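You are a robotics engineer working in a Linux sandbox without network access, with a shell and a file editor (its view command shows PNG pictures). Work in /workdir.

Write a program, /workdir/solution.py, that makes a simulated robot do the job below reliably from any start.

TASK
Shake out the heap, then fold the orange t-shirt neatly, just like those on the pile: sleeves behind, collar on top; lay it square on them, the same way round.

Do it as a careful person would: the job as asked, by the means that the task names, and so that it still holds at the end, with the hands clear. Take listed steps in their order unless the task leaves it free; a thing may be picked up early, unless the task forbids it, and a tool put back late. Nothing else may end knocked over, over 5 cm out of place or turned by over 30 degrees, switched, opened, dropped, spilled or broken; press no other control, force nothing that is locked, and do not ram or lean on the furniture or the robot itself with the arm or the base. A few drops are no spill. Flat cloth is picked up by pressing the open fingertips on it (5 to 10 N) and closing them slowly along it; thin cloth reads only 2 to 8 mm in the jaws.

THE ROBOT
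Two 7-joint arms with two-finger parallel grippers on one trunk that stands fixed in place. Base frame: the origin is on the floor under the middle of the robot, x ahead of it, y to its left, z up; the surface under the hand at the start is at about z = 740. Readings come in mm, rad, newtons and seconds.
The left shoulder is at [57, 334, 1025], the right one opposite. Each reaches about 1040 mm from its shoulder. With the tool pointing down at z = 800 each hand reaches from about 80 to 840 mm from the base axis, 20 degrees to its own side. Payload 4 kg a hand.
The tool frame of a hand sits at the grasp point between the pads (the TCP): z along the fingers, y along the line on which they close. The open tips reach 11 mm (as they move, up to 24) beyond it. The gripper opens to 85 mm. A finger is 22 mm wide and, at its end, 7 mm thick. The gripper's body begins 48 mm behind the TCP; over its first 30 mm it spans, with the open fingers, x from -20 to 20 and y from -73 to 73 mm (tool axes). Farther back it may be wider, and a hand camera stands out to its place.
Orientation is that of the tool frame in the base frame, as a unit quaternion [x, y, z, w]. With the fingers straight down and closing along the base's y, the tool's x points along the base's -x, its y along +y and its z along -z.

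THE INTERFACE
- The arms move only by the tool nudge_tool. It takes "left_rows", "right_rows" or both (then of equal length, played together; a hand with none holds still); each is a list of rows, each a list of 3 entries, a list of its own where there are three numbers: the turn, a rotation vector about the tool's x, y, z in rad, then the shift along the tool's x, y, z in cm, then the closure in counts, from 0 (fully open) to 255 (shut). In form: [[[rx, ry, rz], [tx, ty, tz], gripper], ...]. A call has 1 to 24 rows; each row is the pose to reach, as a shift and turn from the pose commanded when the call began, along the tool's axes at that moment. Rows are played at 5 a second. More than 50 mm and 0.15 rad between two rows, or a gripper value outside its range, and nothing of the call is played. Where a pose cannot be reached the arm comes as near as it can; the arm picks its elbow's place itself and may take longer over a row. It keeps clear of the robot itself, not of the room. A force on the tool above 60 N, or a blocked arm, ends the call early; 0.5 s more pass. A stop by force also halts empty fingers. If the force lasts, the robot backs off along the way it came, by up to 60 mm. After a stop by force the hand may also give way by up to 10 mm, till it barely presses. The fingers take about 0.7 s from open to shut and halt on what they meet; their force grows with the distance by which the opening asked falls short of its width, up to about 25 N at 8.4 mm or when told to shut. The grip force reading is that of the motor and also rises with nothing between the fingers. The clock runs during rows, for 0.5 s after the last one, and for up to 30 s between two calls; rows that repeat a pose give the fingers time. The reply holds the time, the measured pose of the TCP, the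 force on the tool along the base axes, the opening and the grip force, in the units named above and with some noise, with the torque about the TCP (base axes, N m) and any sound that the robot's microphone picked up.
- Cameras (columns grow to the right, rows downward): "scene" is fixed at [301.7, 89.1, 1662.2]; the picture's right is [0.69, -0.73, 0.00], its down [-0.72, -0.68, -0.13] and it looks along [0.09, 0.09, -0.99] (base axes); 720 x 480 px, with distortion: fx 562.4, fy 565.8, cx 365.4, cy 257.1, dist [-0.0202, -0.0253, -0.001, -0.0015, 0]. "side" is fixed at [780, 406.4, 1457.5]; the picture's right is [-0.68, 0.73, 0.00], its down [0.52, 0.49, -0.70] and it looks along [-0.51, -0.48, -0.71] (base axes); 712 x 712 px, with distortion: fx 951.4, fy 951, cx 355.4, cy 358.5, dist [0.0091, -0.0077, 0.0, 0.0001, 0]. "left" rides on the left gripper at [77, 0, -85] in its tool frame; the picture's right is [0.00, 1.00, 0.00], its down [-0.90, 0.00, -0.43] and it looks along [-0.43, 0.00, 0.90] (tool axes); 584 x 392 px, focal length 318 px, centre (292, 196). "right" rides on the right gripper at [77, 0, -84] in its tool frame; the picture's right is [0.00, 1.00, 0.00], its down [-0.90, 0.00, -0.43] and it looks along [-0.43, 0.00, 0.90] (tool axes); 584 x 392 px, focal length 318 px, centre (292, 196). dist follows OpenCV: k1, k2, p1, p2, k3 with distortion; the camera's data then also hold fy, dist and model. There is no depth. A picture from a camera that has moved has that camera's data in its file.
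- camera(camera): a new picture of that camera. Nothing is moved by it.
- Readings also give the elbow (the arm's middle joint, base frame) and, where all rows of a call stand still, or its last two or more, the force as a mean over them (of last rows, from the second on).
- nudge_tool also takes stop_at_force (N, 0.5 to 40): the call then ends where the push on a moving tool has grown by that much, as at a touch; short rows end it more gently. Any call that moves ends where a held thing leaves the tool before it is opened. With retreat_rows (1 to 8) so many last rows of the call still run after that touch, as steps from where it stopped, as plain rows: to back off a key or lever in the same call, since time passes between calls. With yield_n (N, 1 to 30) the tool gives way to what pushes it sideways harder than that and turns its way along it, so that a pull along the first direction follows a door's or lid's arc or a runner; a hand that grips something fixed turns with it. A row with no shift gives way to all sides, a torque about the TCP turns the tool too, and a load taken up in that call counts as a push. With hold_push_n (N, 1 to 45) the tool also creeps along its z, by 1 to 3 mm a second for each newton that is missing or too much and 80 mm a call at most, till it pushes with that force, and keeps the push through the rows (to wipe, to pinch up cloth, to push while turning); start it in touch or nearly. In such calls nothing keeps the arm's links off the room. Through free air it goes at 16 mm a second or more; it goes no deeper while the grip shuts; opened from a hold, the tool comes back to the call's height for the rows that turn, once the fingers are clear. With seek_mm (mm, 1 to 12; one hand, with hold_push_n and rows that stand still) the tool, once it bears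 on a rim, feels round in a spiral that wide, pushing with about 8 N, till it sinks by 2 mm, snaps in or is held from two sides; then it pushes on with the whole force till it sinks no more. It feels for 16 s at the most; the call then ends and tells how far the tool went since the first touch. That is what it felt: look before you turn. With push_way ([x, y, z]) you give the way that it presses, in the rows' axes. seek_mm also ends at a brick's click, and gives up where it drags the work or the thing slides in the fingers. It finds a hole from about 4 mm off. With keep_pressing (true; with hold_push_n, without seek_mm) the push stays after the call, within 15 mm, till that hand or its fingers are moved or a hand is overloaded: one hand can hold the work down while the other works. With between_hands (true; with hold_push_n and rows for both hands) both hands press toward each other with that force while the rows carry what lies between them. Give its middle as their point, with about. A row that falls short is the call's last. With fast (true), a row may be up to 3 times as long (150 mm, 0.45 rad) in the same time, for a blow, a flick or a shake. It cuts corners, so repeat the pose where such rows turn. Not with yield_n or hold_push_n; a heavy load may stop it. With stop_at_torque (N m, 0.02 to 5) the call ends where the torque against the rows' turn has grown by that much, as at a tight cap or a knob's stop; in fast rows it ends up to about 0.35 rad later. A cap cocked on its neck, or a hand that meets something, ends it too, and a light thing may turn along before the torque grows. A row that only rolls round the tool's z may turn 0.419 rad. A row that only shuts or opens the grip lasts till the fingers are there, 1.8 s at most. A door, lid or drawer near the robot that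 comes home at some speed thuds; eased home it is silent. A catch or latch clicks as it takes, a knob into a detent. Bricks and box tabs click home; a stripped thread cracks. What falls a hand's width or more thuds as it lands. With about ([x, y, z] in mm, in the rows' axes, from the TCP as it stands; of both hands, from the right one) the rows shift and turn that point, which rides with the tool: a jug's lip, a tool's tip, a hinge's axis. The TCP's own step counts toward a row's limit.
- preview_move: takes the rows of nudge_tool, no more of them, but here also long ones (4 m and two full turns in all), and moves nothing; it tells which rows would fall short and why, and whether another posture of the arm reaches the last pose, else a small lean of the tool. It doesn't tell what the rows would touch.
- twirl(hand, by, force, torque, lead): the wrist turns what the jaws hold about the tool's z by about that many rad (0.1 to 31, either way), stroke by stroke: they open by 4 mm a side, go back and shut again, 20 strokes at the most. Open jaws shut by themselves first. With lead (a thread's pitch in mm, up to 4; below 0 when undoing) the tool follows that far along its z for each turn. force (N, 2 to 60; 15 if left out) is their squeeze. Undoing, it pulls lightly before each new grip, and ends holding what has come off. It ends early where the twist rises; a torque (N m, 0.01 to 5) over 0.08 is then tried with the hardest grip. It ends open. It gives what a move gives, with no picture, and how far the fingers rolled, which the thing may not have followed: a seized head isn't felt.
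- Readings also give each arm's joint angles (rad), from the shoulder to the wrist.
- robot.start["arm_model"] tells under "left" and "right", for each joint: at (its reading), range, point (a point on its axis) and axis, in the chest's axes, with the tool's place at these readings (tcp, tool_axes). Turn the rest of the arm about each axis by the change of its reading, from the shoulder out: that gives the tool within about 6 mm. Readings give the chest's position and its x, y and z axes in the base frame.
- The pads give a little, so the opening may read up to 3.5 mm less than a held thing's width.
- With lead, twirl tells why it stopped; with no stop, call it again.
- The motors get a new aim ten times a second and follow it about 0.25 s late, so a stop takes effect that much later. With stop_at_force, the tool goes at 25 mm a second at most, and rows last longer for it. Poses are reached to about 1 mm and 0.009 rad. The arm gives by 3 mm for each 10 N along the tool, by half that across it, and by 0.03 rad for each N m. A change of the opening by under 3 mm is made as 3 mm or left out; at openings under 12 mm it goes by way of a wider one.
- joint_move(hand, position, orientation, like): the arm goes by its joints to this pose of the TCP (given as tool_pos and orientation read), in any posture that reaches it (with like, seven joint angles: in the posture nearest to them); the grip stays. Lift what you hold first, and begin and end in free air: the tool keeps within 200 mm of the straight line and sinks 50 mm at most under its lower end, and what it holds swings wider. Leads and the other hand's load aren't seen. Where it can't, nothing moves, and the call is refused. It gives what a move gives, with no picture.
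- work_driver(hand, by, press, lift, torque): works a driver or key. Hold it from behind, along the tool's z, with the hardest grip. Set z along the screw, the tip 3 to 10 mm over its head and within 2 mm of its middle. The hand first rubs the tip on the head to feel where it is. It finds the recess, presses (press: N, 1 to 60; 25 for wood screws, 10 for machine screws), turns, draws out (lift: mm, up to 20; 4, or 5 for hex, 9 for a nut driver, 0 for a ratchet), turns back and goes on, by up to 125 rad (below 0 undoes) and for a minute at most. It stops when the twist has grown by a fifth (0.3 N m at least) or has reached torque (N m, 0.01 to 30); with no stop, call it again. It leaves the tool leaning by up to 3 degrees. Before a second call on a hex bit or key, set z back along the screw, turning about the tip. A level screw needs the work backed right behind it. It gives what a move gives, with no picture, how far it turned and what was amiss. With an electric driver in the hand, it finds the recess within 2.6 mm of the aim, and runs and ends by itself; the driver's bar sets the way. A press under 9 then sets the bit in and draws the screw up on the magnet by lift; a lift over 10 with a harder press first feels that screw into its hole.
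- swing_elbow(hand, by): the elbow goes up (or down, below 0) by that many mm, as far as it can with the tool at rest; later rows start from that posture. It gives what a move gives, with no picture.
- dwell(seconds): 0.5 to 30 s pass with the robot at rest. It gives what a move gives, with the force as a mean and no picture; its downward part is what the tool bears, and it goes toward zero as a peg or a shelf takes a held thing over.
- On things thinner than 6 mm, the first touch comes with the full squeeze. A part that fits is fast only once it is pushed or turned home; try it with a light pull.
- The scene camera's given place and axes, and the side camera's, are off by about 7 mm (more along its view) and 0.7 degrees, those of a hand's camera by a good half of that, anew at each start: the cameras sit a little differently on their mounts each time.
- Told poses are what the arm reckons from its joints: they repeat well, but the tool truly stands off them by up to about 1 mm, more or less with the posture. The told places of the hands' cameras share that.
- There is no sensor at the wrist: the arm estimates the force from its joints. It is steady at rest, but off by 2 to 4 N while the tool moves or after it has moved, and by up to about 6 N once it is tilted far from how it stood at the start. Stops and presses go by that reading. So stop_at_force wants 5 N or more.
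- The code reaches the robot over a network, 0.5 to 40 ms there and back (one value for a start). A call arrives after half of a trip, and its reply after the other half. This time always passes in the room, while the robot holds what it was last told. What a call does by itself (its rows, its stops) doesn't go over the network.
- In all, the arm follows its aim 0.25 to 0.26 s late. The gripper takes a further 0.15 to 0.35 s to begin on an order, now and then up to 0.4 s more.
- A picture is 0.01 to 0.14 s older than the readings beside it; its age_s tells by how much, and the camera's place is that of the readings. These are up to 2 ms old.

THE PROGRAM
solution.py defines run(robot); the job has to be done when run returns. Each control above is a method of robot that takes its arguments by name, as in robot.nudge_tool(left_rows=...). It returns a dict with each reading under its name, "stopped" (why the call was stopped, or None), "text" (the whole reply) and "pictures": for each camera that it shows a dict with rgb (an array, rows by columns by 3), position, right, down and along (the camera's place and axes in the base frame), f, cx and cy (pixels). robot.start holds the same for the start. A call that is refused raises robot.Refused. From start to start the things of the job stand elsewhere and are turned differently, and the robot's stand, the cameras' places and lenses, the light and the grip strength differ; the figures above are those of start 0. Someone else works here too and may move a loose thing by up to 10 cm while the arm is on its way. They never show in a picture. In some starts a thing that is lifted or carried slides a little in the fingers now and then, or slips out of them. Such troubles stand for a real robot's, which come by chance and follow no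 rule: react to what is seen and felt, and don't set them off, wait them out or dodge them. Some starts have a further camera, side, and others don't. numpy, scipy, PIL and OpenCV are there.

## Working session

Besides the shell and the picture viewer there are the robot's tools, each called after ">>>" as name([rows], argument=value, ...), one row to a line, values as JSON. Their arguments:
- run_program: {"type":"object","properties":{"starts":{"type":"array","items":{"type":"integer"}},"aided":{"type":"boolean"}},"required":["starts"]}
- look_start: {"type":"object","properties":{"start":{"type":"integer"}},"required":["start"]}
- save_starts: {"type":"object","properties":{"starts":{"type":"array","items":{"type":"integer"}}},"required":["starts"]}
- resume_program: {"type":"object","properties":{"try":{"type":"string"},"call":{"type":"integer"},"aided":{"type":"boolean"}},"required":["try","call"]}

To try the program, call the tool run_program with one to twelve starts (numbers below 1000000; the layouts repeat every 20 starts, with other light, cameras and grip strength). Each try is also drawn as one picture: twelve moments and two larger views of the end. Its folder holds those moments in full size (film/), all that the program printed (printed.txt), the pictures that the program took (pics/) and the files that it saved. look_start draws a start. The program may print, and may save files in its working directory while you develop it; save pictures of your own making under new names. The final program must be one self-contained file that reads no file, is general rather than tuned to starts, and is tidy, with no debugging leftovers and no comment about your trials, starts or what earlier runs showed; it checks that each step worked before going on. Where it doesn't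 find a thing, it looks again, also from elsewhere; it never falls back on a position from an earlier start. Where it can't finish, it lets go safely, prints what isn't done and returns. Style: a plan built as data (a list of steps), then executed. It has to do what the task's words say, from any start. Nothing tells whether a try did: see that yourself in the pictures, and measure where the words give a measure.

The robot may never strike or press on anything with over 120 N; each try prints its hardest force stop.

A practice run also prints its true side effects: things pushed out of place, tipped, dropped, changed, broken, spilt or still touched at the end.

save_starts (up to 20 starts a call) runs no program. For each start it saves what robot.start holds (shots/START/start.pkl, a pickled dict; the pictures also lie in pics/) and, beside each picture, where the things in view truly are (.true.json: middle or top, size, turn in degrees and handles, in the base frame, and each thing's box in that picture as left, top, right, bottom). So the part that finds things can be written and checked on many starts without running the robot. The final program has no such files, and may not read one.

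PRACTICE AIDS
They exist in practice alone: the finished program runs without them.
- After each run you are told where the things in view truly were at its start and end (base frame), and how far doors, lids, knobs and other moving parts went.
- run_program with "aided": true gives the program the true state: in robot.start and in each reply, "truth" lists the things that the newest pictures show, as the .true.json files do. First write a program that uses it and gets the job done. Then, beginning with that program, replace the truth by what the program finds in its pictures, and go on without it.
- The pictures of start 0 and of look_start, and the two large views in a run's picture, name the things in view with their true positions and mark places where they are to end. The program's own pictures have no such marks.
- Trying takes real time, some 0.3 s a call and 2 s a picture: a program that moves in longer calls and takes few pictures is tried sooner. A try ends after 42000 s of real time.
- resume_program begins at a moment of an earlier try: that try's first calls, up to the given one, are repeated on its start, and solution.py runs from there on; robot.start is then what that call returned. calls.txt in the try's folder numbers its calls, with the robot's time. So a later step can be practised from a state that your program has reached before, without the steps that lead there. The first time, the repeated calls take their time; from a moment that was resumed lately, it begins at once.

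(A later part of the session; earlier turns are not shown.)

View /workdir/view/a.png

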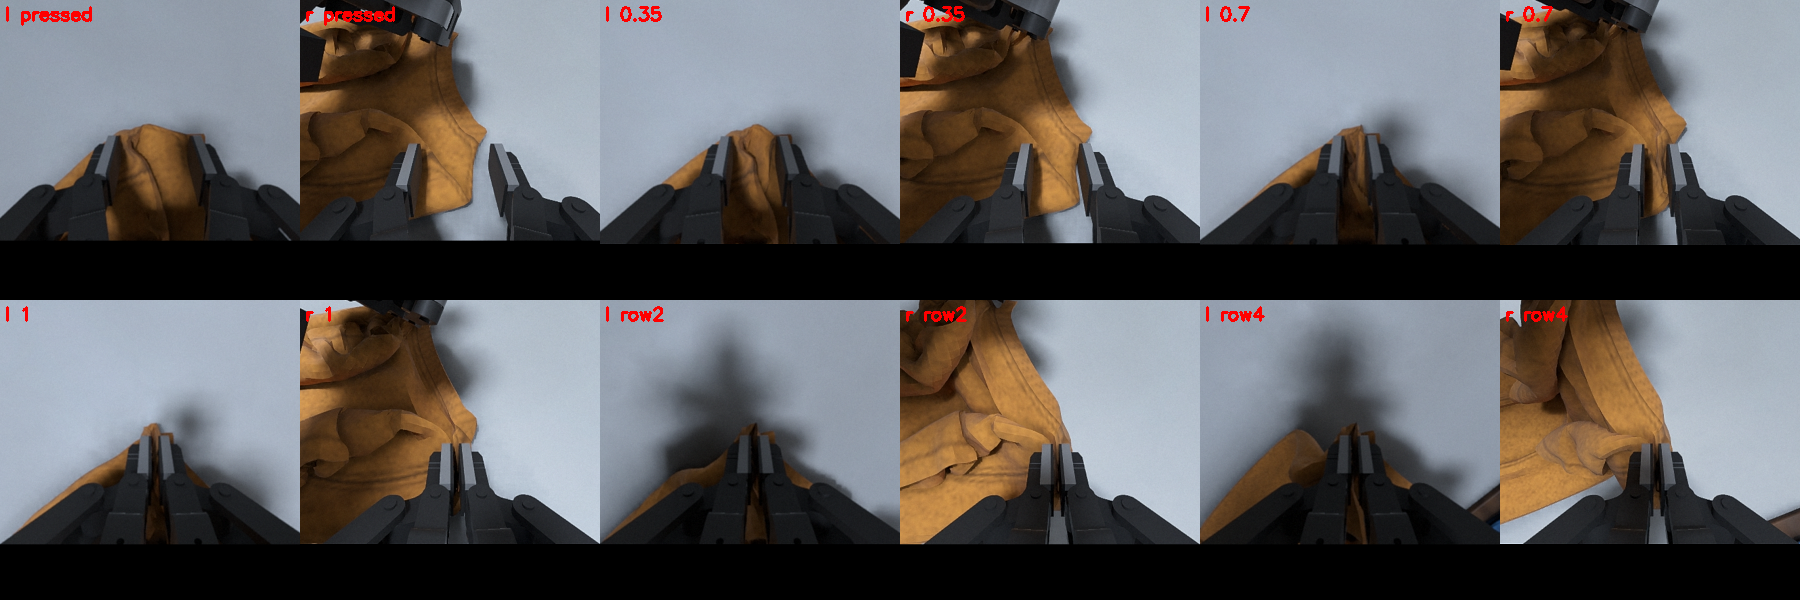

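```bash
cd /workdir && wc -l src/*.py && cat src/a_*.py src/b_*.py src/c_*.py
```

```text
  142 src/a_geo.py
  112 src/b_arms.py
  173 src/c_see.py
  113 src/d_plan.py
  131 src/e_do.py
  192 src/f_shape.py
  112 src/g_eyes.py
  188 src/h_tracks.py
  280 src/i_steps.py
   53 src/j_run.py
 1496 total
import bisect
from collections import namedtuple
from contextlib import contextmanager, suppress

import cv2
import numpy as np
from scipy import ndimage
from scipy.optimize import least_squares
from scipy.spatial.transform import Rotation
from scipy.stats import theilslopes

# ---------------------------------------------------------------- geometry
# A hand's pose is [x, y, z, yaw, lean_x, lean_y, opening]: the place of the
# fingertips, the bearing of the camera's side and the lean of the fingers away
# from straight down. The jaws close across the yaw.

TABLE = 740.0
HANDS = ("left", "right")
SIDE = {"left": 1, "right": -1}
OTHER = {"left": "right", "right": "left"}
SHOULDER = {hand: np.array([60.0, 330.0 * SIDE[hand], 1025.0]) for hand in HANDS}
UPPER_ARM, FOREARM, WRIST = 420.8, 314.3, 309.4
JOINT_LIMITS = np.array([3.05, 2.2, 3.05, 2.53, 3.05, 2.04, 3.05])
OPEN = 85.0
ACROSS = np.pi / 2
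UP = np.array([0.0, 0.0, 1.0])


def norm(v):
    return np.linalg.norm(v, axis=-1)


def unit(v):
    return v / np.maximum(norm(v), 1e-9)[..., None]


def heading(angle):
    return np.stack([np.cos(angle), np.sin(angle)], -1)


def bearing(v):
    return np.arctan2(v[..., 1], v[..., 0])


def wrap(angle):
    return (angle + np.pi) % (2 * np.pi) - np.pi


def lattice(*axes):
    return np.stack(np.meshgrid(*axes), -1).reshape(-1, len(axes))


def place(frame, points):
    """Points given as (along, to the left of) a frame [x, y, angle], in base coordinates."""
    frame, points = np.asarray(frame, float), np.asarray(points, float)
    return (frame[..., :2] + points[..., :1] * heading(frame[..., 2])
            + points[..., 1:2] * heading(frame[..., 2] + np.pi / 2))


def local(frame, points):
    """The inverse of place."""
    return place([0, 0, -frame[2]], np.asarray(points, float)[..., :2] - frame[:2])


def facing_back(frame, along):
    """The frame that stands this far along another and points the other way."""
    return np.r_[place(frame, (along, 0)), frame[2] + np.pi]


def turn(axis, angle):
    """Rotation matrices about the y (1) or z (2) axis."""
    i, j = (axis + 1) % 3, (axis + 2) % 3
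    matrix = np.zeros(np.shape(angle) + (3, 3))
    matrix[..., axis, axis] = 1
    matrix[..., i, i] = matrix[..., j, j] = np.cos(angle)
    matrix[..., j, i] = np.sin(angle)
    matrix[..., i, j] = -matrix[..., j, i]
    return matrix


def tool_axes(pose):
    way = bearing(pose[..., 4:6])
    return (turn(2, way) @ turn(1, -norm(pose[..., 4:6])) @ turn(2, pose[..., 3] - way)) * [1, -1, -1]


def tip_length(opening):
    """How far the fingertips reach beyond the TCP."""
    return 24.3 - 57.15 * (1 - np.sqrt(1 - ((opening / 2 - 5) / 57.15) ** 2))


def tcp_of(pose):
    return pose[..., :3] - tool_axes(pose)[..., 2] * tip_length(pose[..., 6:7])


def posture(hand, pose, swivel):
    """Joint angles, elbow and spare reach at these poses, the elbow swung out by swivel."""
    axes, shoulder, side = tool_axes(pose), SHOULDER[hand], SIDE[hand]
    wrist = tcp_of(pose) - WRIST * axes[..., 2]
    span, line = norm(wrist - shoulder), unit(wrist - shoulder)
    above = unit(UP - line * line[..., 2:])
    swivel = np.asarray(swivel, float)[..., None]
    bend = above * np.cos(swivel) + side * np.cross(above, line) * np.sin(swivel)
    cosine = np.clip((UPPER_ARM**2 + span**2 - FOREARM**2) / (2 * UPPER_ARM * span), -1, 1)[..., None]
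    upper = line * cosine + bend * np.sqrt(1 - cosine**2)
    elbow = shoulder + UPPER_ARM * upper
    angles, link = [], np.eye(3)
    for way in (upper, unit(wrist - elbow), axes[..., 2]):
        way = np.einsum("...ji,...j->...i", link, way)
        angles += [bearing(way), np.arccos(np.clip(way[..., 2], -1, 1))]
        link = link @ turn(2, angles[-2]) @ turn(1, angles[-1])
    angles.append(bearing(np.einsum("...ji,...j->...i", link, -axes[..., 0])))
    joints = np.stack(angles, -1) * [-side, 1, side, 1, side, 1, side]
    backward = np.abs(joints[..., :1]) + np.abs(joints[..., 2:3]) > np.pi
    joints[..., :3] = np.where(backward, wrap(joints[..., :3] * [1, -1, 1] + [np.pi, 0, np.pi]), joints[..., :3])
    return joints, elbow, UPPER_ARM + FOREARM - span


def strain(joints, spare):
    """0 for an easy posture, 1 or more for one that is too near a limit."""
    room = (JOINT_LIMITS - np.abs(joints)).min(-1)
    return np.maximum(np.maximum((0.5 - room) / 0.35, (60 - spare) / 45), 0)


TOOL_BALLS = np.array([[0, 0, 5, 20], [0, 0, -30, 32], [0, 30, -65, 36], [0, -30, -65, 36],
                       [70, 0, -100, 36], [0, 0, -120, 48], [0, 0, -180, 50], [0, 0, -245, 50]], float)
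BALL_RADII = np.r_[TOOL_BALLS[:, 3], np.full(9, 55.0), np.full(3, 62.0)]


def arm_balls(hand, tcp, axes, elbow):
    """The middles of the balls that enclose an arm, from the fingers to the foot."""
    shoulder, wrist = SHOULDER[hand], tcp - WRIST * axes[..., 2]
    balls = [tcp + axes @ ball[:3] for ball in TOOL_BALLS]
    balls += [wrist + (elbow - wrist) * part for part in (0, 0.25, 0.5, 0.75)]
    balls += [elbow + (shoulder - elbow) * part for part in (0, 0.2, 0.4, 0.6, 0.8)]
    balls += [shoulder - UP * drop for drop in (0, 70, 140)]
    return np.stack(np.broadcast_arrays(*balls), -2)


def arm_gap(left, right):
    """The free distance between two arms' balls."""
    squares = (left**2).sum(-1)[..., None] + (right**2).sum(-1)[..., None, :] - 2 * left @ np.swapaxes(right, -1, -2)
    return (np.sqrt(np.maximum(squares, 0)) - BALL_RADII[:, None] - BALL_RADII).min((-1, -2))


# ------------------------------------------------------------------ motion

class Setback(Exception):
    """A step did not go as it should, and may be tried again."""


class Untidy(Setback):
    """The shirt does not lie as it should by now, and has to be laid flat again."""


def parked(hand):
    return np.array([380, 430 * SIDE[hand], 1080, 0, 0.3, 0, OPEN])


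class Arms:
    """Moves the two hands and keeps their last readings."""

    def __init__(self, robot):
        self.robot, self.reading = robot, robot.start
        self.opening = dict.fromkeys(HANDS, OPEN)

    def read(self, hand, name):
        return np.array(self.reading[f"{hand}_{name}"], float)

    def axes(self, hand):
        return Rotation.from_quat(self.read(hand, "orientation")).as_matrix()

    def balls(self, hand):
        return arm_balls(hand, self.read(hand, "tool_pos"), self.axes(hand), self.read(hand, "elbow"))

    def pose(self, hand, near_yaw=0.0):
        axes, opening = self.axes(hand), self.opening[hand]
        lean = unit(axes[:2, 2]) * np.arccos(np.clip(-axes[2, 2], -1, 1))
        upright = Rotation.from_rotvec([-lean[1], lean[0], 0]).apply(axes[:, 0])
        tip = self.read(hand, "tool_pos") + axes[:, 2] * tip_length(opening)
        return np.r_[tip, near_yaw + wrap(bearing(upright) - near_yaw), lean, opening]

    def rows(self, hand, poses):
        tcp, axes = self.read(hand, "tool_pos"), self.axes(hand)
        turns = Rotation.from_matrix(axes.T @ tool_axes(poses)).as_rotvec()
        shifts = (tcp_of(poses) - tcp) @ axes / 10
        closures = np.round(255 * (1 - poses[:, 6] / OPEN))
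        return [[a.tolist(), b.tolist(), int(c)] for a, b, c in zip(turns, shifts, closures)]

    def move(self, paths, fast=False, **stops):
        """Takes each hand through its poses, the hands in step. Tells why it stopped, if it did."""
        paths = {hand: np.atleast_2d(path) for hand, path in paths.items()}
        paths = {hand: np.vstack([self.pose(hand, path[0, 3]), path]) for hand, path in paths.items()}
        counts = 1
        for path in paths.values():
            steps = np.diff(path, axis=0)
            turning = np.hypot(np.abs(steps[:, 3]) + 0.3 * norm(steps[:, 4:6]), norm(steps[:, 4:6]))
            needed = np.maximum(norm(np.diff(tcp_of(path), axis=0)) / 44, turning / 0.13) / (3 if fast else 1)
            counts = np.maximum(counts, np.ceil(needed).astype(int))
        marks = np.concatenate([leg + np.arange(1, n + 1) / n for leg, n in enumerate(counts)])
        for first in range(0, len(marks), 24):
            poses = {hand: np.stack([np.interp(marks[first:first + 24], np.arange(len(path)), column)
                                     for column in path.T], -1) for hand, path in paths.items()}
            try:
                self.reading = self.robot.nudge_tool(
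                    fast=fast, **stops, **{f"{hand}_rows": self.rows(hand, part) for hand, part in poses.items()})
            except self.robot.Refused as refusal:
                return f"refused: {refusal}"
            self.opening.update({hand: part[-1, 6] for hand, part in poses.items()})
            if self.reading["stopped"]:
                return self.reading["stopped"]
            if any(self.miss(hand, part[-1]) > 90 for hand, part in poses.items()):
                return "a hand fell short"
        return None

    def miss(self, hand, pose):
        """How far a hand is from a pose, a turn of 0.01 rad counting as 1 mm."""
        off = Rotation.from_matrix(self.axes(hand).T @ tool_axes(pose)).magnitude()
        return norm(self.read(hand, "tool_pos") - tcp_of(pose)) + 100 * off

    def way_is_clear(self, hand, pose):
        """Whether the straight way to a pose keeps off the other arm."""
        poses = np.linspace(self.pose(hand, pose[3]), pose, 16)
        elbows = posture(hand, poses, 0.4)[1]
        elbows += np.linspace(self.read(hand, "elbow") - elbows[0], 0, len(poses))
        gaps = arm_gap(arm_balls(hand, tcp_of(poses), tool_axes(poses), elbows), self.balls(OTHER[hand]))
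        return gaps.min() > min(gaps[0], gaps[-1], 30) - 8

    def travel(self, hand, pose, swivel=0.4, slack=60):
        """Takes an empty hand through free air to a pose, with its elbow within slack of its place."""
        joints, elbow, _ = posture(hand, pose, swivel)

        def there():
            angles = self.read(hand, "joint angles")
            return (self.miss(hand, pose) < 8 and norm(self.read(hand, "elbow") - elbow) < slack
                    and np.abs(angles - joints).max() < slack / 40 and abs(angles[0]) + abs(angles[2]) < 3.8)

        if not there() and abs(joints[6] - self.read(hand, "joint angles")[6]) < 2.0 and self.way_is_clear(hand, pose):
            self.move({hand: [pose, pose]}, fast=True)
        if not there():
            try:
                self.reading = self.robot.joint_move(
                    hand=hand, position=tcp_of(pose).tolist(), like=joints.tolist(),
                    orientation=Rotation.from_matrix(tool_axes(pose)).as_quat().tolist())
            except self.robot.Refused as refusal:
                if self.miss(hand, pose) > 25:
                    raise Setback(f"the {hand} arm found no way: {refusal}")
        if self.opening[hand] != pose[6]:
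            self.move({hand: pose})

    def park(self, hand):
        """Takes a hand out of the way; the other one goes first if it bars the way there."""
        if not self.way_is_clear(hand, parked(hand)) and self.way_is_clear(OTHER[hand], parked(OTHER[hand])):
            self.travel(OTHER[hand], parked(OTHER[hand]), slack=400)
        self.travel(hand, parked(hand), slack=400)


# ------------------------------------------------------------------ seeing
# Pictures are redrawn from above on one grid that covers the robot's reach.

CELL = 2.0
GRID = np.stack(np.meshgrid(np.arange(-400, 1300, CELL), np.arange(-1400, 1400, CELL), indexing="ij"), -1)
CAMERA_ON_TOOL = np.array([77.0, 0.0, -85.0])
CAMERA_TILT = 0.445


def finger_boxes(opening):
    """The corners of boxes around the pads and knuckles, in tool axes."""
    half, tip = opening / 2, tip_length(opening)
    return [np.array([[x, side * y, z] for x in xs for y in ys for z in zs])
            for side in (-1, 1)
            for xs, ys, zs in (((-13, 13), (half - 2, half + 12), (tip - 41, tip + 2)),
                               ((-20, 20), (half - 4, 76), (-60, tip - 39)))]


def project(picture, points):
    """The pixels at which a picture shows these points; far outside it for those it cannot show."""
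    offset = points - picture["position"]
    depth = np.maximum(offset @ picture["along"], 1.0)
    x, y = offset @ picture["right"] / depth, offset @ picture["down"] / depth
    if "dist" in picture:
        k1, k2, p1, p2, k3 = picture["dist"]
        r2 = np.minimum(x * x + y * y, 1.2)
        gain = 1 + r2 * (k1 + r2 * (k2 + r2 * k3))
        x, y = (x * gain + 2 * p1 * x * y + p2 * (r2 + 2 * x * x),
                y * gain + 2 * p2 * x * y + p1 * (r2 + 2 * y * y))
    pixels = np.stack([picture["f"] * x + picture["cx"], picture.get("fy", picture["f"]) * y + picture["cy"]], -1)
    return np.clip(pixels, -9999, 9999)


class View:
    """A picture, with the parts that the robot itself hides marked."""

    def __init__(self, picture, arms, camera):
        self.picture = {key: np.asarray(value) for key, value in picture.items()}
        self.clear = np.ones(self.picture["rgb"].shape[:2], np.uint8)
        for hand in HANDS:
            balls = list(zip(arms.balls(hand), BALL_RADII))
            if hand == camera:
                balls = balls[len(TOOL_BALLS) + 1:]
                for box in finger_boxes(arms.opening[hand]):
                    self.hide(arms.read(hand, "tool_pos") + box @ arms.axes(hand).T)
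            else:
                balls.append((arms.read(hand, "tool_pos") - 15 * arms.axes(hand)[:, 2], 62))
            ring = heading(np.arange(12) * np.pi / 6) @ np.array([self.picture["right"], self.picture["down"]])
            for middle, radius in balls:
                if (middle - self.picture["position"]) @ self.picture["along"] > radius:
                    self.hide(middle + ring * radius * 1.3)

    def slips(self):
        """How what it shows on the table shifts as the camera shifts to its right and down."""
        axes, along = np.array([self.picture["right"], self.picture["down"]]), self.picture["along"]
        return (axes - axes[:, 2:] * along / along[2])[:, :2].T

    def correct(self, shift):
        self.picture["position"] = self.picture["position"] + shift @ np.array([self.picture["right"], self.picture["down"]])

    def hide(self, points):
        cv2.fillConvexPoly(self.clear, cv2.convexHull(project(self.picture, points).astype(np.int32)), 0)

    def overhead(self, height=3.0, points=GRID):
        """The colours of these points at a height over the table, and which of them are in view."""
        points = np.concatenate([points, np.full(points.shape[:-1] + (1,), TABLE + height)], -1)
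        pixels = project(self.picture, points).astype(np.float32)
        colours = cv2.remap(self.picture["rgb"], pixels, None, cv2.INTER_LINEAR, borderMode=cv2.BORDER_REPLICATE)
        seen = cv2.remap(self.clear, pixels, None, cv2.INTER_NEAREST) > 0
        return colours.astype(np.float32) + 2, seen


def is_orange(colours):
    red, green, blue = np.moveaxis(colours, -1, 0)
    palest = np.interp(red, (225, 255), (0.5, 0.62))
    return (blue < palest * red) & (green < 0.86 * red) & (green > 0.45 * red) & (green > 1.2 * blue) & (red > 30)


def is_blue(colours):
    red, green, blue = np.moveaxis(colours, -1, 0)
    return (blue > 1.3 * red) & (blue > 1.18 * green)


def is_teal(colours):
    red, green, blue = np.moveaxis(colours, -1, 0)
    return (red < 0.78 * green) & (blue < 1.15 * green) & (blue > 0.75 * green) & (green > 30)


def disc(radius):
    size = 2 * int(round(radius / CELL)) + 1
    return cv2.getStructuringElement(cv2.MORPH_ELLIPSE, (size, size))


def morph(mask, kind, radius):
    return cv2.morphologyEx(mask.astype(np.uint8), kind, disc(radius)) > 0


def largest(mask, least=0.0):
    """The largest connected part of a mask, its holes filled; None if it is under least mm²."""
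    labels, count = ndimage.label(mask)
    sizes = np.bincount(labels.ravel(), minlength=2)[1:] * CELL**2
    return ndimage.binary_fill_holes(labels == 1 + sizes.argmax()) if count and sizes.max() >= least else None


def convex(mask):
    filled = np.zeros(mask.shape, np.uint8)
    return cv2.fillConvexPoly(filled, cv2.convexHull(cv2.findNonZero(mask.astype(np.uint8))), 1) > 0


def eye_pose(hand, target, height, roll=0.0):
    """A pose from which the hand's camera looks down on a place, its own fingers out of the way."""
    offset = target - SHOULDER[hand][:2]
    way, out = bearing(offset), np.clip(norm(offset) - 0.15 * height, 400, 520 if roll else 620)
    lean = (CAMERA_TILT - 0.15) * heading(way + roll) + np.arctan2(norm(offset) - out, height) * heading(way)
    pose = np.r_[SHOULDER[hand][:2] + out * heading(way), TABLE + height, way + roll, lean, OPEN]
    pose[:3] += tool_axes(pose) @ (UP * tip_length(OPEN) - CAMERA_ON_TOOL)
    return pose


def sort_surfaces(colours, seen, known):
    """The bare table in a view (even, grey and joined to what is known of it), and how coloured and light all is."""
    shade = cv2.GaussianBlur(np.log(colours + 10), (0, 0), 1.0)
    even = seen & (np.hypot(*np.gradient(shade, CELL, axis=(0, 1))).max(-1) < 0.014)
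    tint = shade - shade.mean(-1, keepdims=True)
    sample = tint[even & known & (colours.max(-1) < 250)]
    colouring = np.minimum(norm(tint), norm(tint - (np.median(sample, axis=0) if len(sample) else 0)))
    labels, count = ndimage.label(morph(even & (colouring < 0.08), cv2.MORPH_OPEN, 10))
    shares = np.bincount(labels[known], minlength=count + 1)
    shares[0] = 0
    belongs = (shares >= max(shares.max(), 1)) | (shares > 0.6 * np.bincount(labels.ravel()))
    table = morph(morph(belongs[labels], cv2.MORPH_CLOSE, 10), cv2.MORPH_DILATE, 4)
    lightness = shade.mean(-1)
    return table, colouring, lightness - (np.median(lightness[table]) if table.any() else 0)


def clearance(mask):
    """For each cell, how far it lies inside the mask; below 0 outside it."""
    inside, outside = (cv2.distanceTransform(m.astype(np.uint8), cv2.DIST_L2, 5) for m in (mask, ~mask))
    return np.clip((inside - outside) * CELL, -500, 500)


def sample(field, points):
    index = np.round((points[..., :2] - GRID[0, 0]) / CELL).astype(int)
    return field[np.clip(index[..., 0], 0, field.shape[0] - 1), np.clip(index[..., 1], 0, field.shape[1] - 1)]


class Chart:
    """Where the table is free and where other things stand; the newest view of a thing counts."""

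    def __init__(self):
        self.votes = np.zeros(GRID.shape[:2], int)
        self.coloured = np.zeros(GRID.shape[:2], bool)
        self.dark = np.zeros(GRID.shape[:2], bool)
        self.to_things = self.room = None

    def update(self, view, shirt):
        colours, seen = view.overhead(0.0)
        around = morph(shirt, cv2.MORPH_DILATE, 80)
        cloth = ndimage.binary_fill_holes(morph(is_orange(colours), cv2.MORPH_OPEN, 6))
        seen &= ~(morph(cloth | shirt, cv2.MORPH_DILATE, 16) & around)
        known = self.votes > 0 if self.votes.any() else around
        table, colouring, lightness = sort_surfaces(colours, seen, known)
        judged = morph(seen, cv2.MORPH_ERODE, 10)
        self.votes += judged * np.where(table, 1, -1)
        self.coloured = np.where(judged, ~table & (colouring > 0.16), self.coloured)
        self.dark = np.where(judged, ~table & (lightness < -0.55), self.dark)
        bare = largest(morph(self.votes > 0, cv2.MORPH_OPEN, 16))
        top = np.zeros_like(seen) if bare is None else convex(bare)
        things = morph(self.coloured | (self.dark & top), cv2.MORPH_OPEN, 8)
        self.to_things = clearance(~ndimage.binary_fill_holes(morph(things, cv2.MORPH_CLOSE, 40)))
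        self.room = np.minimum(clearance(top), self.to_things)
```

```bash
cd /workdir && cat src/d_*.py src/e_*.py src/f_*.py
```

```text
# ---------------------------------------------------------------- planning
# A track is what one hand's fingertips have to do: rows of
# [x, y, height over the table, bearing of the pinched ridge, opening, grounded, tilt].
# The tilt leans the fingers across the ridge, toward its left. Where a row is grounded,
# any further lean has to leave both fingertips on the table. A track that pinches
# begins with two rows: the open fingers set down, and the same fingers shut.
# The last row of a track is where the fingers go once they have let go.

WRIST_TO_TIP = WRIST + 24
EASY_SPAN = 680.0
THING_HEIGHT = 85.0
NO_WAY = 100.0


def lean_needed(hand, track, way):
    """The least lean toward a bearing that brings the wrist within easy reach."""
    offset, rise = track[..., :2] - SHOULDER[hand][:2], TABLE + track[..., 2] - SHOULDER[hand][2]
    ahead = np.maximum((offset * heading(way)).sum(-1), 1.0)
    excess = (norm(offset)**2 + rise**2 + WRIST_TO_TIP**2 - EASY_SPAN**2) / (2 * WRIST_TO_TIP)
    lean = np.arcsin(np.clip(excess / np.hypot(ahead, rise), -1, 1)) + np.arctan2(rise, ahead)
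    return np.clip(np.maximum(lean, (track[..., 2] - 220) / 450), -1, np.where(track[..., 2] < 120, 1.12, 1.5))


def way_to_reach(hand, points):
    """The bearing toward which a hand best leans: away from its shoulder, and round the other arm's foot."""
    across = np.clip((-SIDE[hand] * points[..., 1] - 100) / 200, 0, 1)
    return bearing(points - SHOULDER[hand][:2]) - SIDE[hand] * across * np.clip((370 - points[..., 0]) / 480, 0, 0.5)


def follow(hand, track, twist, slant, upright):
    """The poses for a track: the hand twisted off the ridge, slanted toward its camera, perhaps not tilted in the air."""
    yaw = track[..., 3] + twist
    way = np.where(track[..., 5] > 0, yaw, way_to_reach(hand, track[..., :2]))
    tilt = (track[..., 6] * np.maximum(1 - upright, track[..., 5]))[..., None] * heading(track[..., 3] + ACROSS)
    more = np.maximum(lean_needed(hand, track, way) - (tilt * heading(way)).sum(-1), 0)
    lean = tilt + more[..., None] * heading(way) + np.asarray(slant)[..., None] * heading(yaw)
    height = TABLE + track[..., 2] + 10 * np.sin(norm(lean)) + track[..., 4] / 2 * np.abs(track[..., 6] * np.cos(twist))
    return np.stack(np.broadcast_arrays(track[..., 0], track[..., 1], height, yaw,
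                                        lean[..., 0], lean[..., 1], track[..., 4]), -1)


STYLES = np.array([(twist, slant, upright, swivel) for twist in np.arange(-12, 12) * np.pi / 12
                   for slant in (0, -0.3, 0.3) for upright in (0, 1) for swivel in (0.45, 0.0, 0.9)])


def styles_for(hand, track, fussiness, chart):
    """The ways for one hand to follow a track, the best first: their costs, styles and arm balls."""
    styles = STYLES if track[-2, 6] else STYLES[STYLES[:, 2] == 0]
    twist, slant, upright, swivel = styles.T[..., None]
    poses = follow(hand, track, twist, slant, upright)
    joints, elbows, spare = posture(hand, poses, swivel)
    balls = arm_balls(hand, tcp_of(poses), tool_axes(poses), elbows)
    worst = strain(joints, spare).max(-1)
    swing = np.abs(np.diff(joints[..., 4:], axis=1)).max((1, 2))
    low = balls[..., 2] - BALL_RADII - TABLE
    crowding = np.minimum(BALL_RADII - sample(chart.to_things, balls), THING_HEIGHT - low).max((1, 2))
    fingertips = place(poses[:, :1, [0, 1, 3]], lattice([-11, 11], [-1, 1]) * [1, track[0, 4] / 2 + 7])
    finger_room = sample(chart.to_things, fingertips).min(-1) if track[0, 2] < 20 else np.inf
    cost = (fussiness * np.sin(twist[:, 0])**2 + 0.3 * np.abs(slant[:, 0]) + 0.8 * upright[:, 0]
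            + 0.2 * np.abs(swivel[:, 0] - 0.45) + 2 * worst**2 + 0.1 * np.abs(joints[..., 6]).max(-1)
            + (norm(poses[..., 4:6]) * track[:, 5]).max(-1)**4
            + (np.maximum(crowding, 0) / 25)**2 + np.maximum(12 - finger_room, 0) / 8
            + NO_WAY * ((worst > 1) | (swing > 2) | (low[..., 2:].min((1, 2)) < 0) | (finger_room < 0)))
    best = np.argsort(cost)[:(cost < NO_WAY).sum()]
    return cost[best], styles[best], balls[best]


def share_out(tracks, fussiness, chart, orders=(HANDS, HANDS[::-1])):
    """Gives two tracks to the hands. Returns the cost and, by hand, its track and style."""
    best = NO_WAY, None
    for order in orders:
        given = dict(zip(order, tracks))
        if any((norm(track[:, :2] - SHOULDER[hand][:2]) > 1060).any() for hand, track in given.items()):
            continue
        (left_costs, left_styles, left_balls), (right_costs, right_styles, right_balls) = (
            styles_for(hand, given[hand], fussiness, chart) for hand in HANDS)
        sums = left_costs[:, None] + right_costs
        ranking = np.argsort(sums, axis=None)[:2400]
        for first in range(0, len(ranking), 60):
            i, j = np.unravel_index(ranking[first:first + 60], sums.shape)
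            if sums[i[0], j[0]] > best[0] - 0.1:
                break
            gaps = arm_gap(left_balls[i], right_balls[j]).min(-1)
            costs = sums[i, j] + (np.maximum(50 - gaps, 0) / 30)**2 + NO_WAY * (gaps < 10)
            k = costs.argmin()
            if costs[k] < best[0]:
                best = costs[k], {"left": (given["left"], left_styles[i[k]]),
                                  "right": (given["right"], right_styles[j[k]])}
    return best


def give_to_one(track, fussiness, chart):
    """Gives a track to the hand that follows it best. Returns the cost and the job."""
    best = NO_WAY, None
    for hand in HANDS:
        costs, styles, _ = styles_for(hand, track, fussiness, chart)
        if len(costs) and costs[0] < best[0]:
            best = costs[0], {hand: (track, styles[0])}
    return best


def cost_of(option):
    return option[0]


def cheapest(options, purpose):
    """The option of least cost, without that cost; each begins with its cost and its job."""
    options = [option for option in options if option[1]]
    if not options:
        raise Setback(f"the arms have no way to {purpose}")
    return min(options, key=cost_of)[1:]


# ---------------------------------------------------------------- handling
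# A job gives each working hand its track and the style in which it follows it.

HOVER = 110.0


def poses_of(job, rows=slice(None)):
    return {hand: follow(hand, track[rows], *style[:3]) for hand, (track, style) in job.items()}


def raised(pose, rise, opening=None):
    return np.r_[pose[:2], pose[2] + rise, pose[3:6], pose[6] if opening is None else opening]


def staging(job, room):
    """For each hand an easy pose near the one over the start of its track, the arms about this much room apart."""
    shifts, poses, costs, balls = lattice(*[np.arange(-120, 121, 40)] * 2), {}, [], []
    for hand, (track, (*style, swivel)) in job.items():
        poses[hand] = raised(follow(hand, track[0], *style), HOVER + 50) + np.pad(shifts, ((0, 0), (0, 5)))
        joints, elbows, spare = posture(hand, poses[hand], swivel)
        costs.append(2 * strain(joints, spare)**4 + norm(shifts) / 150)
        balls.append(arm_balls(hand, tcp_of(poses[hand]), tool_axes(poses[hand]), elbows))
    cost = costs[0]
    if len(job) == 2:
        cost = np.add.outer(*costs) + (np.maximum(room - arm_gap(balls[0][:, None], balls[1]), 0) / 50)**2
    return {hand: poses[hand][i] for hand, i in zip(job, np.unravel_index(cost.argmin(), cost.shape))}


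def approach(arms, job):
    """Brings the hands near the starts of their tracks one by one, and from there over them together."""
    def stage(order, room):
        poses = staging(job, room)
        for hand in order:
            if hand in job:
                arms.travel(hand, poses[hand], swivel=job[hand][1][3])
            else:
                arms.park(hand)

    order = sorted(HANDS, key=lambda hand: (hand in job, -arms.miss(hand, parked(hand))))
    try:
        stage(order, 140)
    except Setback:
        for hand in order[::-1]:
            arms.park(hand)
        stage(order[::-1], 220)
    arms.move({hand: raised(pose, HOVER) for hand, pose in poses_of(job, 0).items()})


def press(arms, job, deeper=0.0):
    """Sets the open fingertips down on the cloth."""
    starts = poses_of(job, 0)
    trouble = arms.move({hand: [raised(pose, rise) for rise in (30, 14, 3, -deeper)] for hand, pose in starts.items()})
    if trouble or any(arms.miss(hand, pose) > 30 or arms.pose(hand)[2] > pose[2] + 13 for hand, pose in starts.items()):
        raise Setback(f"the fingers did not get down on the cloth: {trouble or 'a hand fell short'}")


def pinch(arms, job):
    """Presses the fingertips on the cloth and closes them slowly along it; a hand that stays empty presses harder."""
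    for deeper in (0, 2, 3.5):
        press(arms, job, deeper)
        paths = {}
        for hand, (opened, shut) in poses_of(job, slice(2)).items():
            parts = np.r_[np.linspace(0, 1 - 13 / opened[6], 4)[1:], 1].repeat(3)
            paths[hand] = raised(opened, -deeper) + parts[:, None] * (shut - opened)
        if arms.move(paths) or any(arms.read(hand, "width") > 13 for hand in job):
            arms.move({hand: [raised(path[-1], 3 + deeper)] * 3 for hand, path in paths.items()})
        if any(arms.read(hand, "width") > 20 for hand in job):
            raise Setback("the fingers did not shut")
        job = {hand: work for hand, work in job.items() if arms.read(hand, "width") < 0.8}
        if not job:
            return
        arms.move({hand: [raised(paths[hand][-1], 20)] + [raised(pose, 30)] * 4 for hand, pose in poses_of(job, 0).items()})
    raise Setback("the fingers took no cloth")


def carry(arms, job, rows=slice(2, -1)):
    trouble = arms.move(poses_of(job, rows))
    if trouble:
        raise Setback(f"the cloth did not come along: {trouble}")


def stretch(arms, job, row, width):
    """Draws the hands apart at a row till the cloth is taut, or to a width, and widens the tracks to match."""
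    tracks = [track for track, _ in job.values()]
    across = tracks[0][row, :2] - tracks[1][row, :2]
    outward = [np.r_[side * unit(across) / 2, np.zeros(5)] for side in (1, -1)]
    gains = np.arange(0, max(width - norm(across), 1), 5.0)[:, None]
    arms.move({hand: follow(hand, track[row] + gains * way, *style[:3])
               for (hand, (track, style)), way in zip(job.items(), outward)}, stop_at_force=4.5)
    gain = norm(arms.pose("left")[:2] - arms.pose("right")[:2]) - norm(across) - 16
    for track, way in zip(tracks, outward):
        track[row:] += gain * way


def shake(arms, job, row, way):
    """Flaps what the hands hold to and fro along a bearing."""
    swing, dip = np.r_[45 * heading(way), np.zeros(5)], np.r_[0, 0, 25, np.zeros(4)]
    trouble = arms.move({hand: [pose + swing, pose + swing, pose - swing - dip, pose - swing - dip] * 2 + [pose] * 2
                         for hand, pose in poses_of(job, row).items()}, fast=True)
    if trouble:
        raise Setback(f"the shaking went wrong: {trouble}")


def put_down(arms, job):
    """After a mishap, lowers what is still held: back along the tracks if it has not come far, else on to their ends."""
    hand, poses = next(iter(poses_of(job).items()))
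    row = 1 + norm(poses[1:-1, :3] - arms.pose(hand)[:3]).argmin()
    if any(arms.read(hand, "width") > 0.8 for hand in job):
        arms.move(poses_of(job, slice(row, 0, -1) if row <= 4 else slice(row, -1)), stop_at_force=20)


def let_go(arms, ends):
    """Opens the fingers a little where they are, draws them off to these poses, opens them wide and lifts them."""
    paths = {}
    for hand, end in ends.items():
        pose = arms.pose(hand, end[3])
        sinking, wide = end[6] / 2 * abs(arms.axes(hand)[2, 1]), max(end[6], 58)
        paths[hand] = ([raised(pose, sinking + rise, end[6]) for rise in (1, 2, 3, 3)] + [end]
                       + [raised(end, rise, wide) for rise in (4, 8, 10, 12, HOVER)])
    if arms.move(paths):
        arms.move({hand: path[-1] for hand, path in paths.items()})


def withdraw(arms):
    """Opens and lifts any hand that is shut or low, wherever it is."""
    ends = {hand: raised(pose, 40, max(pose[6], 40)) for hand in HANDS
            if (pose := arms.pose(hand))[6] < 20 or pose[2] < TABLE + 100}
    if ends:
        let_go(arms, ends)


# ------------------------------------------------------------------ shapes
# The shirt's frame stands on the middle of its hem and points to its collar.
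# A folded shirt's frame stands on its middle and points to its collar too.

BODY_HALF, ARMPIT, SHIRT_LENGTH, PRINT_TO_TOP = 159.0, 255.0, 432.0, 177.0
FOLDED_HALF, FOLDED_LENGTH, PILE_HEIGHT = 94.0, 228.0, 54.0


def stroke(*corners):
    """Points every few mm along a line through these corners."""
    corners = np.array(corners, float)
    return np.vstack([np.linspace(a, b, int(norm(b - a) / 8) + 2)[:-1] for a, b in zip(corners, corners[1:])])


def both_sides(points):
    return np.vstack([points, points * [1, -1]])


HEM = both_sides(stroke((0, 0), (3, 130)))
FLANK = stroke((25, BODY_HALF), (ARMPIT - 25, BODY_HALF))
NECKLINE = both_sides(stroke((419, 0), (421, 25), (SHIRT_LENGTH, 50), (420, 60), (410, 85)))
SHOULDER_LINE = stroke((410, 85), (390, 135))
FOLDED = both_sides(stroke((-110, 0), (-108, 70), (-98, 85), (0, 90), (88, 91), (98, 64), (110, 52), (101, 25), (100, 0)))
COLLAR_ARC = both_sides(stroke((42, 0), (47, 22), (62, 40), (80, 50)))


def fit_outline(mask, outline, guesses):
    """The frame that lays an outline best along a mask's edge, and how far off it lies on average."""
    field = clearance(mask)

    def offsets(frame):
        index = (place(frame[..., None, :], outline) - GRID[0, 0]) / CELL
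        return ndimage.map_coordinates(field, np.moveaxis(index, -1, 0), order=1, mode="nearest")

    def misfit(frame):
        return np.minimum(np.abs(offsets(frame)), 30).mean(-1)

    guesses = np.atleast_2d(guesses)
    fits = np.array([least_squares(offsets, guess, x_scale=[1, 1, 0.005], loss="cauchy", f_scale=5).x
                     for guess in guesses[np.argsort(misfit(guesses))[:6]]])
    return fits[misfit(fits).argmin()], misfit(fits).min()


def guesses_around(mask):
    """Frames at all angles on the middle of a mask."""
    return np.c_[np.tile(GRID[mask].mean(0), (72, 1)), np.arange(72) * np.pi / 36]


def extent(mask, frame, starts, way):
    """How far a mask reaches from each of these places of a frame, in a direction of that frame."""
    lengths = np.arange(-120, 320.0)
    points = np.array(starts, float)[..., None, :] + lengths[:, None] * way
    return np.where(sample(mask, place(frame, points)), lengths, lengths[0]).max(-1)


def edge(mask, frame, along, side):
    """How far out to a side a mask's edge lies, at these places along a frame."""
    return extent(mask, frame, np.c_[along, np.zeros(len(along))], (0, side))


def midline(mask, frame, along):
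    return (edge(mask, frame, along, 1) - edge(mask, frame, along, -1)) / 2


def tip_of(mask, point, depth):
    """The middle of what a mask has within some depth of a point on its edge."""
    cells = GRID[mask]
    return cells[norm(cells - point) < depth].mean(0)


def hull_of(mask):
    return GRID[tuple(cv2.convexHull(cv2.findNonZero(mask.astype(np.uint8)))[:, 0, ::-1].T)]


def corners_of(mask, count):
    """The corners that matter most to a mask's hull, in their order round it."""
    hull = hull_of(mask)
    while len(hull) > count:
        sides = np.stack([np.roll(hull, 1, axis=0) - hull, np.roll(hull, -1, axis=0) - hull], 1)
        hull = np.delete(hull, np.abs(np.linalg.det(sides)).argmin(), axis=0)
    return hull


def farthest_tips(mask):
    hull = hull_of(mask)
    spans = norm(hull[:, None] - hull)
    return [tip_of(mask, hull[i], 31) for i in np.unravel_index(spans.argmax(), spans.shape)]


def find_hem(mask):
    """The frame in which a mask ends like the lower part of a shirt, and its misfit."""
    field = ndimage.gaussian_filter(clearance(mask), 8)
    inward = bearing(np.stack(np.gradient(field), -1))
    rim = mask & ~morph(mask, cv2.MORPH_ERODE, 2)
    guesses = np.c_[GRID[rim], inward[rim]][::3]
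    return fit_outline(mask, np.vstack([HEM, both_sides(FLANK[FLANK[:, 0] < 170])]), guesses)


def end_corner(mask, frame, side, slope=1.0):
    """The corner on one side of the end that a frame points away from."""
    cells = local(frame, GRID[mask])
    cells = cells[cells[:, 0] < cells[:, 0].min() + 120]
    return place(frame, cells[(side * cells[:, 1] - slope * cells[:, 0]).argmax()])


def end_grips(mask, frame):
    """Where to pinch the left and right corners of the end that a frame points away from."""
    return [tip_of(mask, end_corner(mask, frame, side), 27) for side in (1, -1)]


def print_of(colours, mask):
    """Where the blue print on the shirt's front shows; None if it does not."""
    printed = morph(morph(mask, cv2.MORPH_ERODE, 4) & is_blue(colours), cv2.MORPH_OPEN, 4)
    return GRID[printed].mean(0) if printed.sum() * CELL**2 > 300 else None


def find_collar(colours, mask, frame):
    """How much darker than its surroundings the collar's arc is on a folded shirt, and how far it lies to the left."""
    shade = np.log(colours.mean(-1) + 1)
    dip = cv2.GaussianBlur(shade, (0, 0), 4.0) - cv2.GaussianBlur(shade, (0, 0), 1.0)
    shifts = lattice(np.arange(-20, 21, 2.0), np.arange(-30, 31, 2.0))
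    contrasts = sample(np.minimum(dip, 0.08) * mask, place(frame, COLLAR_ARC + shifts[:, None])).mean(-1)
    return contrasts.max(), shifts[(contrasts - 0.0005 * np.abs(shifts[:, 1])).argmax(), 1]


def find_pile(colours, mask):
    """The frame of the pile's top shirt, turned toward the end that shows the collar, and its misfit."""
    fit = fit_outline(mask, FOLDED, guesses_around(mask))
    fits = fit, fit_outline(mask, FOLDED, fit[0] + [0, 0, np.pi])
    return min(fits, key=lambda fit: fit[1] - 100 * find_collar(colours, mask, fit[0])[0])


def packet_edges(mask, frame):
    """How far a folded shirt's left side, fold and right side lie from its middle, at every 10 mm going round it."""
    along, across = np.arange(-90, 71, 10.0), np.arange(70, -71, -10.0)
    return [edge(mask, frame, along[::-1], 1), extent(mask, frame, np.c_[0 * across, across], (-1, 0)),
            edge(mask, frame, along, -1)]


def find_packet(colours, mask):
    """The frame of the folded shirt, turned away from the end with the print."""
    guesses, printed = guesses_around(mask), print_of(colours, mask)
    if printed is None:
        raise Untidy("the front of the folded shirt does not show")
    frame, _ = fit_outline(mask, FOLDED, guesses[np.cos(guesses[:, 2] - bearing(guesses[0, :2] - printed)) > 0.7])
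    for _ in range(2):
        frame[2] -= np.mean([theilslopes(distances)[0] / 10 for distances in packet_edges(mask, frame)])
        left, fold, right = map(np.median, packet_edges(mask, frame))
        frame[:2] = place(frame, ((local(frame, GRID[mask])[:, 0].max() - fold) / 2, (left - right) / 2))
    return frame


def packet_flaws(colours, mask, frame):
    """By how many mm a folded shirt is beyond each limit of neatness; below 0 where it is within it."""
    length, width = np.ptp(local(frame, GRID[mask]), axis=0)
    left, fold, right = edges = packet_edges(mask, frame)
    return {"is too long or too short": abs(length - FOLDED_LENGTH) - 25,
            "is too wide": width - 2 * FOLDED_HALF - 25,
            "is too narrow": 2 * FOLDED_HALF - np.median(left) - np.median(right) - 25,
            "has a part sticking out": max(distances.max() - np.median(distances) for distances in edges) - 15,
            "has its collar end bunched up": PRINT_TO_TOP - 25 - length / 2 + local(frame, print_of(colours, mask))[0],
            "has its collar off the middle": abs(find_collar(colours, mask, frame)[1]) - 25}


def find_shirt(mask, guess, creases):
    """The frame of the shirt lying flat with these known creases, its misfit, and the sides not yet folded in."""
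    outline = [HEM[np.abs(HEM[:, 1]) < 60], NECKLINE[np.abs(NECKLINE[:, 1]) < 65], *creases]
    guesses = guess + lattice([-30, 0, 30], [-30, 0, 30], [-0.15, 0, 0.15])
    widths = {side: np.median(edge(mask, guess, np.arange(150, 251, 10), side)) for side in (1, -1)}
    open_sides = sorted(widths, key=widths.get)[np.digitize(sum(widths.values()), [283, 215]):]
    for side in open_sides:
        outline += [part * [1, side] for part in (HEM[HEM[:, 1] > 70], FLANK, SHOULDER_LINE)]
    return *fit_outline(mask, np.vstack(outline), guesses), open_sides


def strip_axis(mask, frame, along):
    """How far to the left the middle of the strip lies, at these places along its frame."""
    ends = [np.median(midline(mask, frame, middle + np.arange(-50, 51, 10))) for middle in (70, 330)]
    return np.polyval(np.polyfit((70, 330), ends, 1), along)


def strip_flaws(mask, frame):
    """By how many mm the shirt with both sides folded in is beyond each limit; below 0 where it is within it."""
    along = np.arange(10, 391, 10)
    axis = strip_axis(mask, frame, along)
    halves = np.array([edge(mask, frame, along, side) - side * axis for side in (1, -1)])
    shoulders = np.median(halves[:, along > 220])
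    return {"is too wide or too narrow": 2 * abs(shoulders - FOLDED_HALF) - 25,
            "has a part sticking out": halves.max() - shoulders - 17,
            "has its collar off the middle": abs(axis[-1]) - 23}
```

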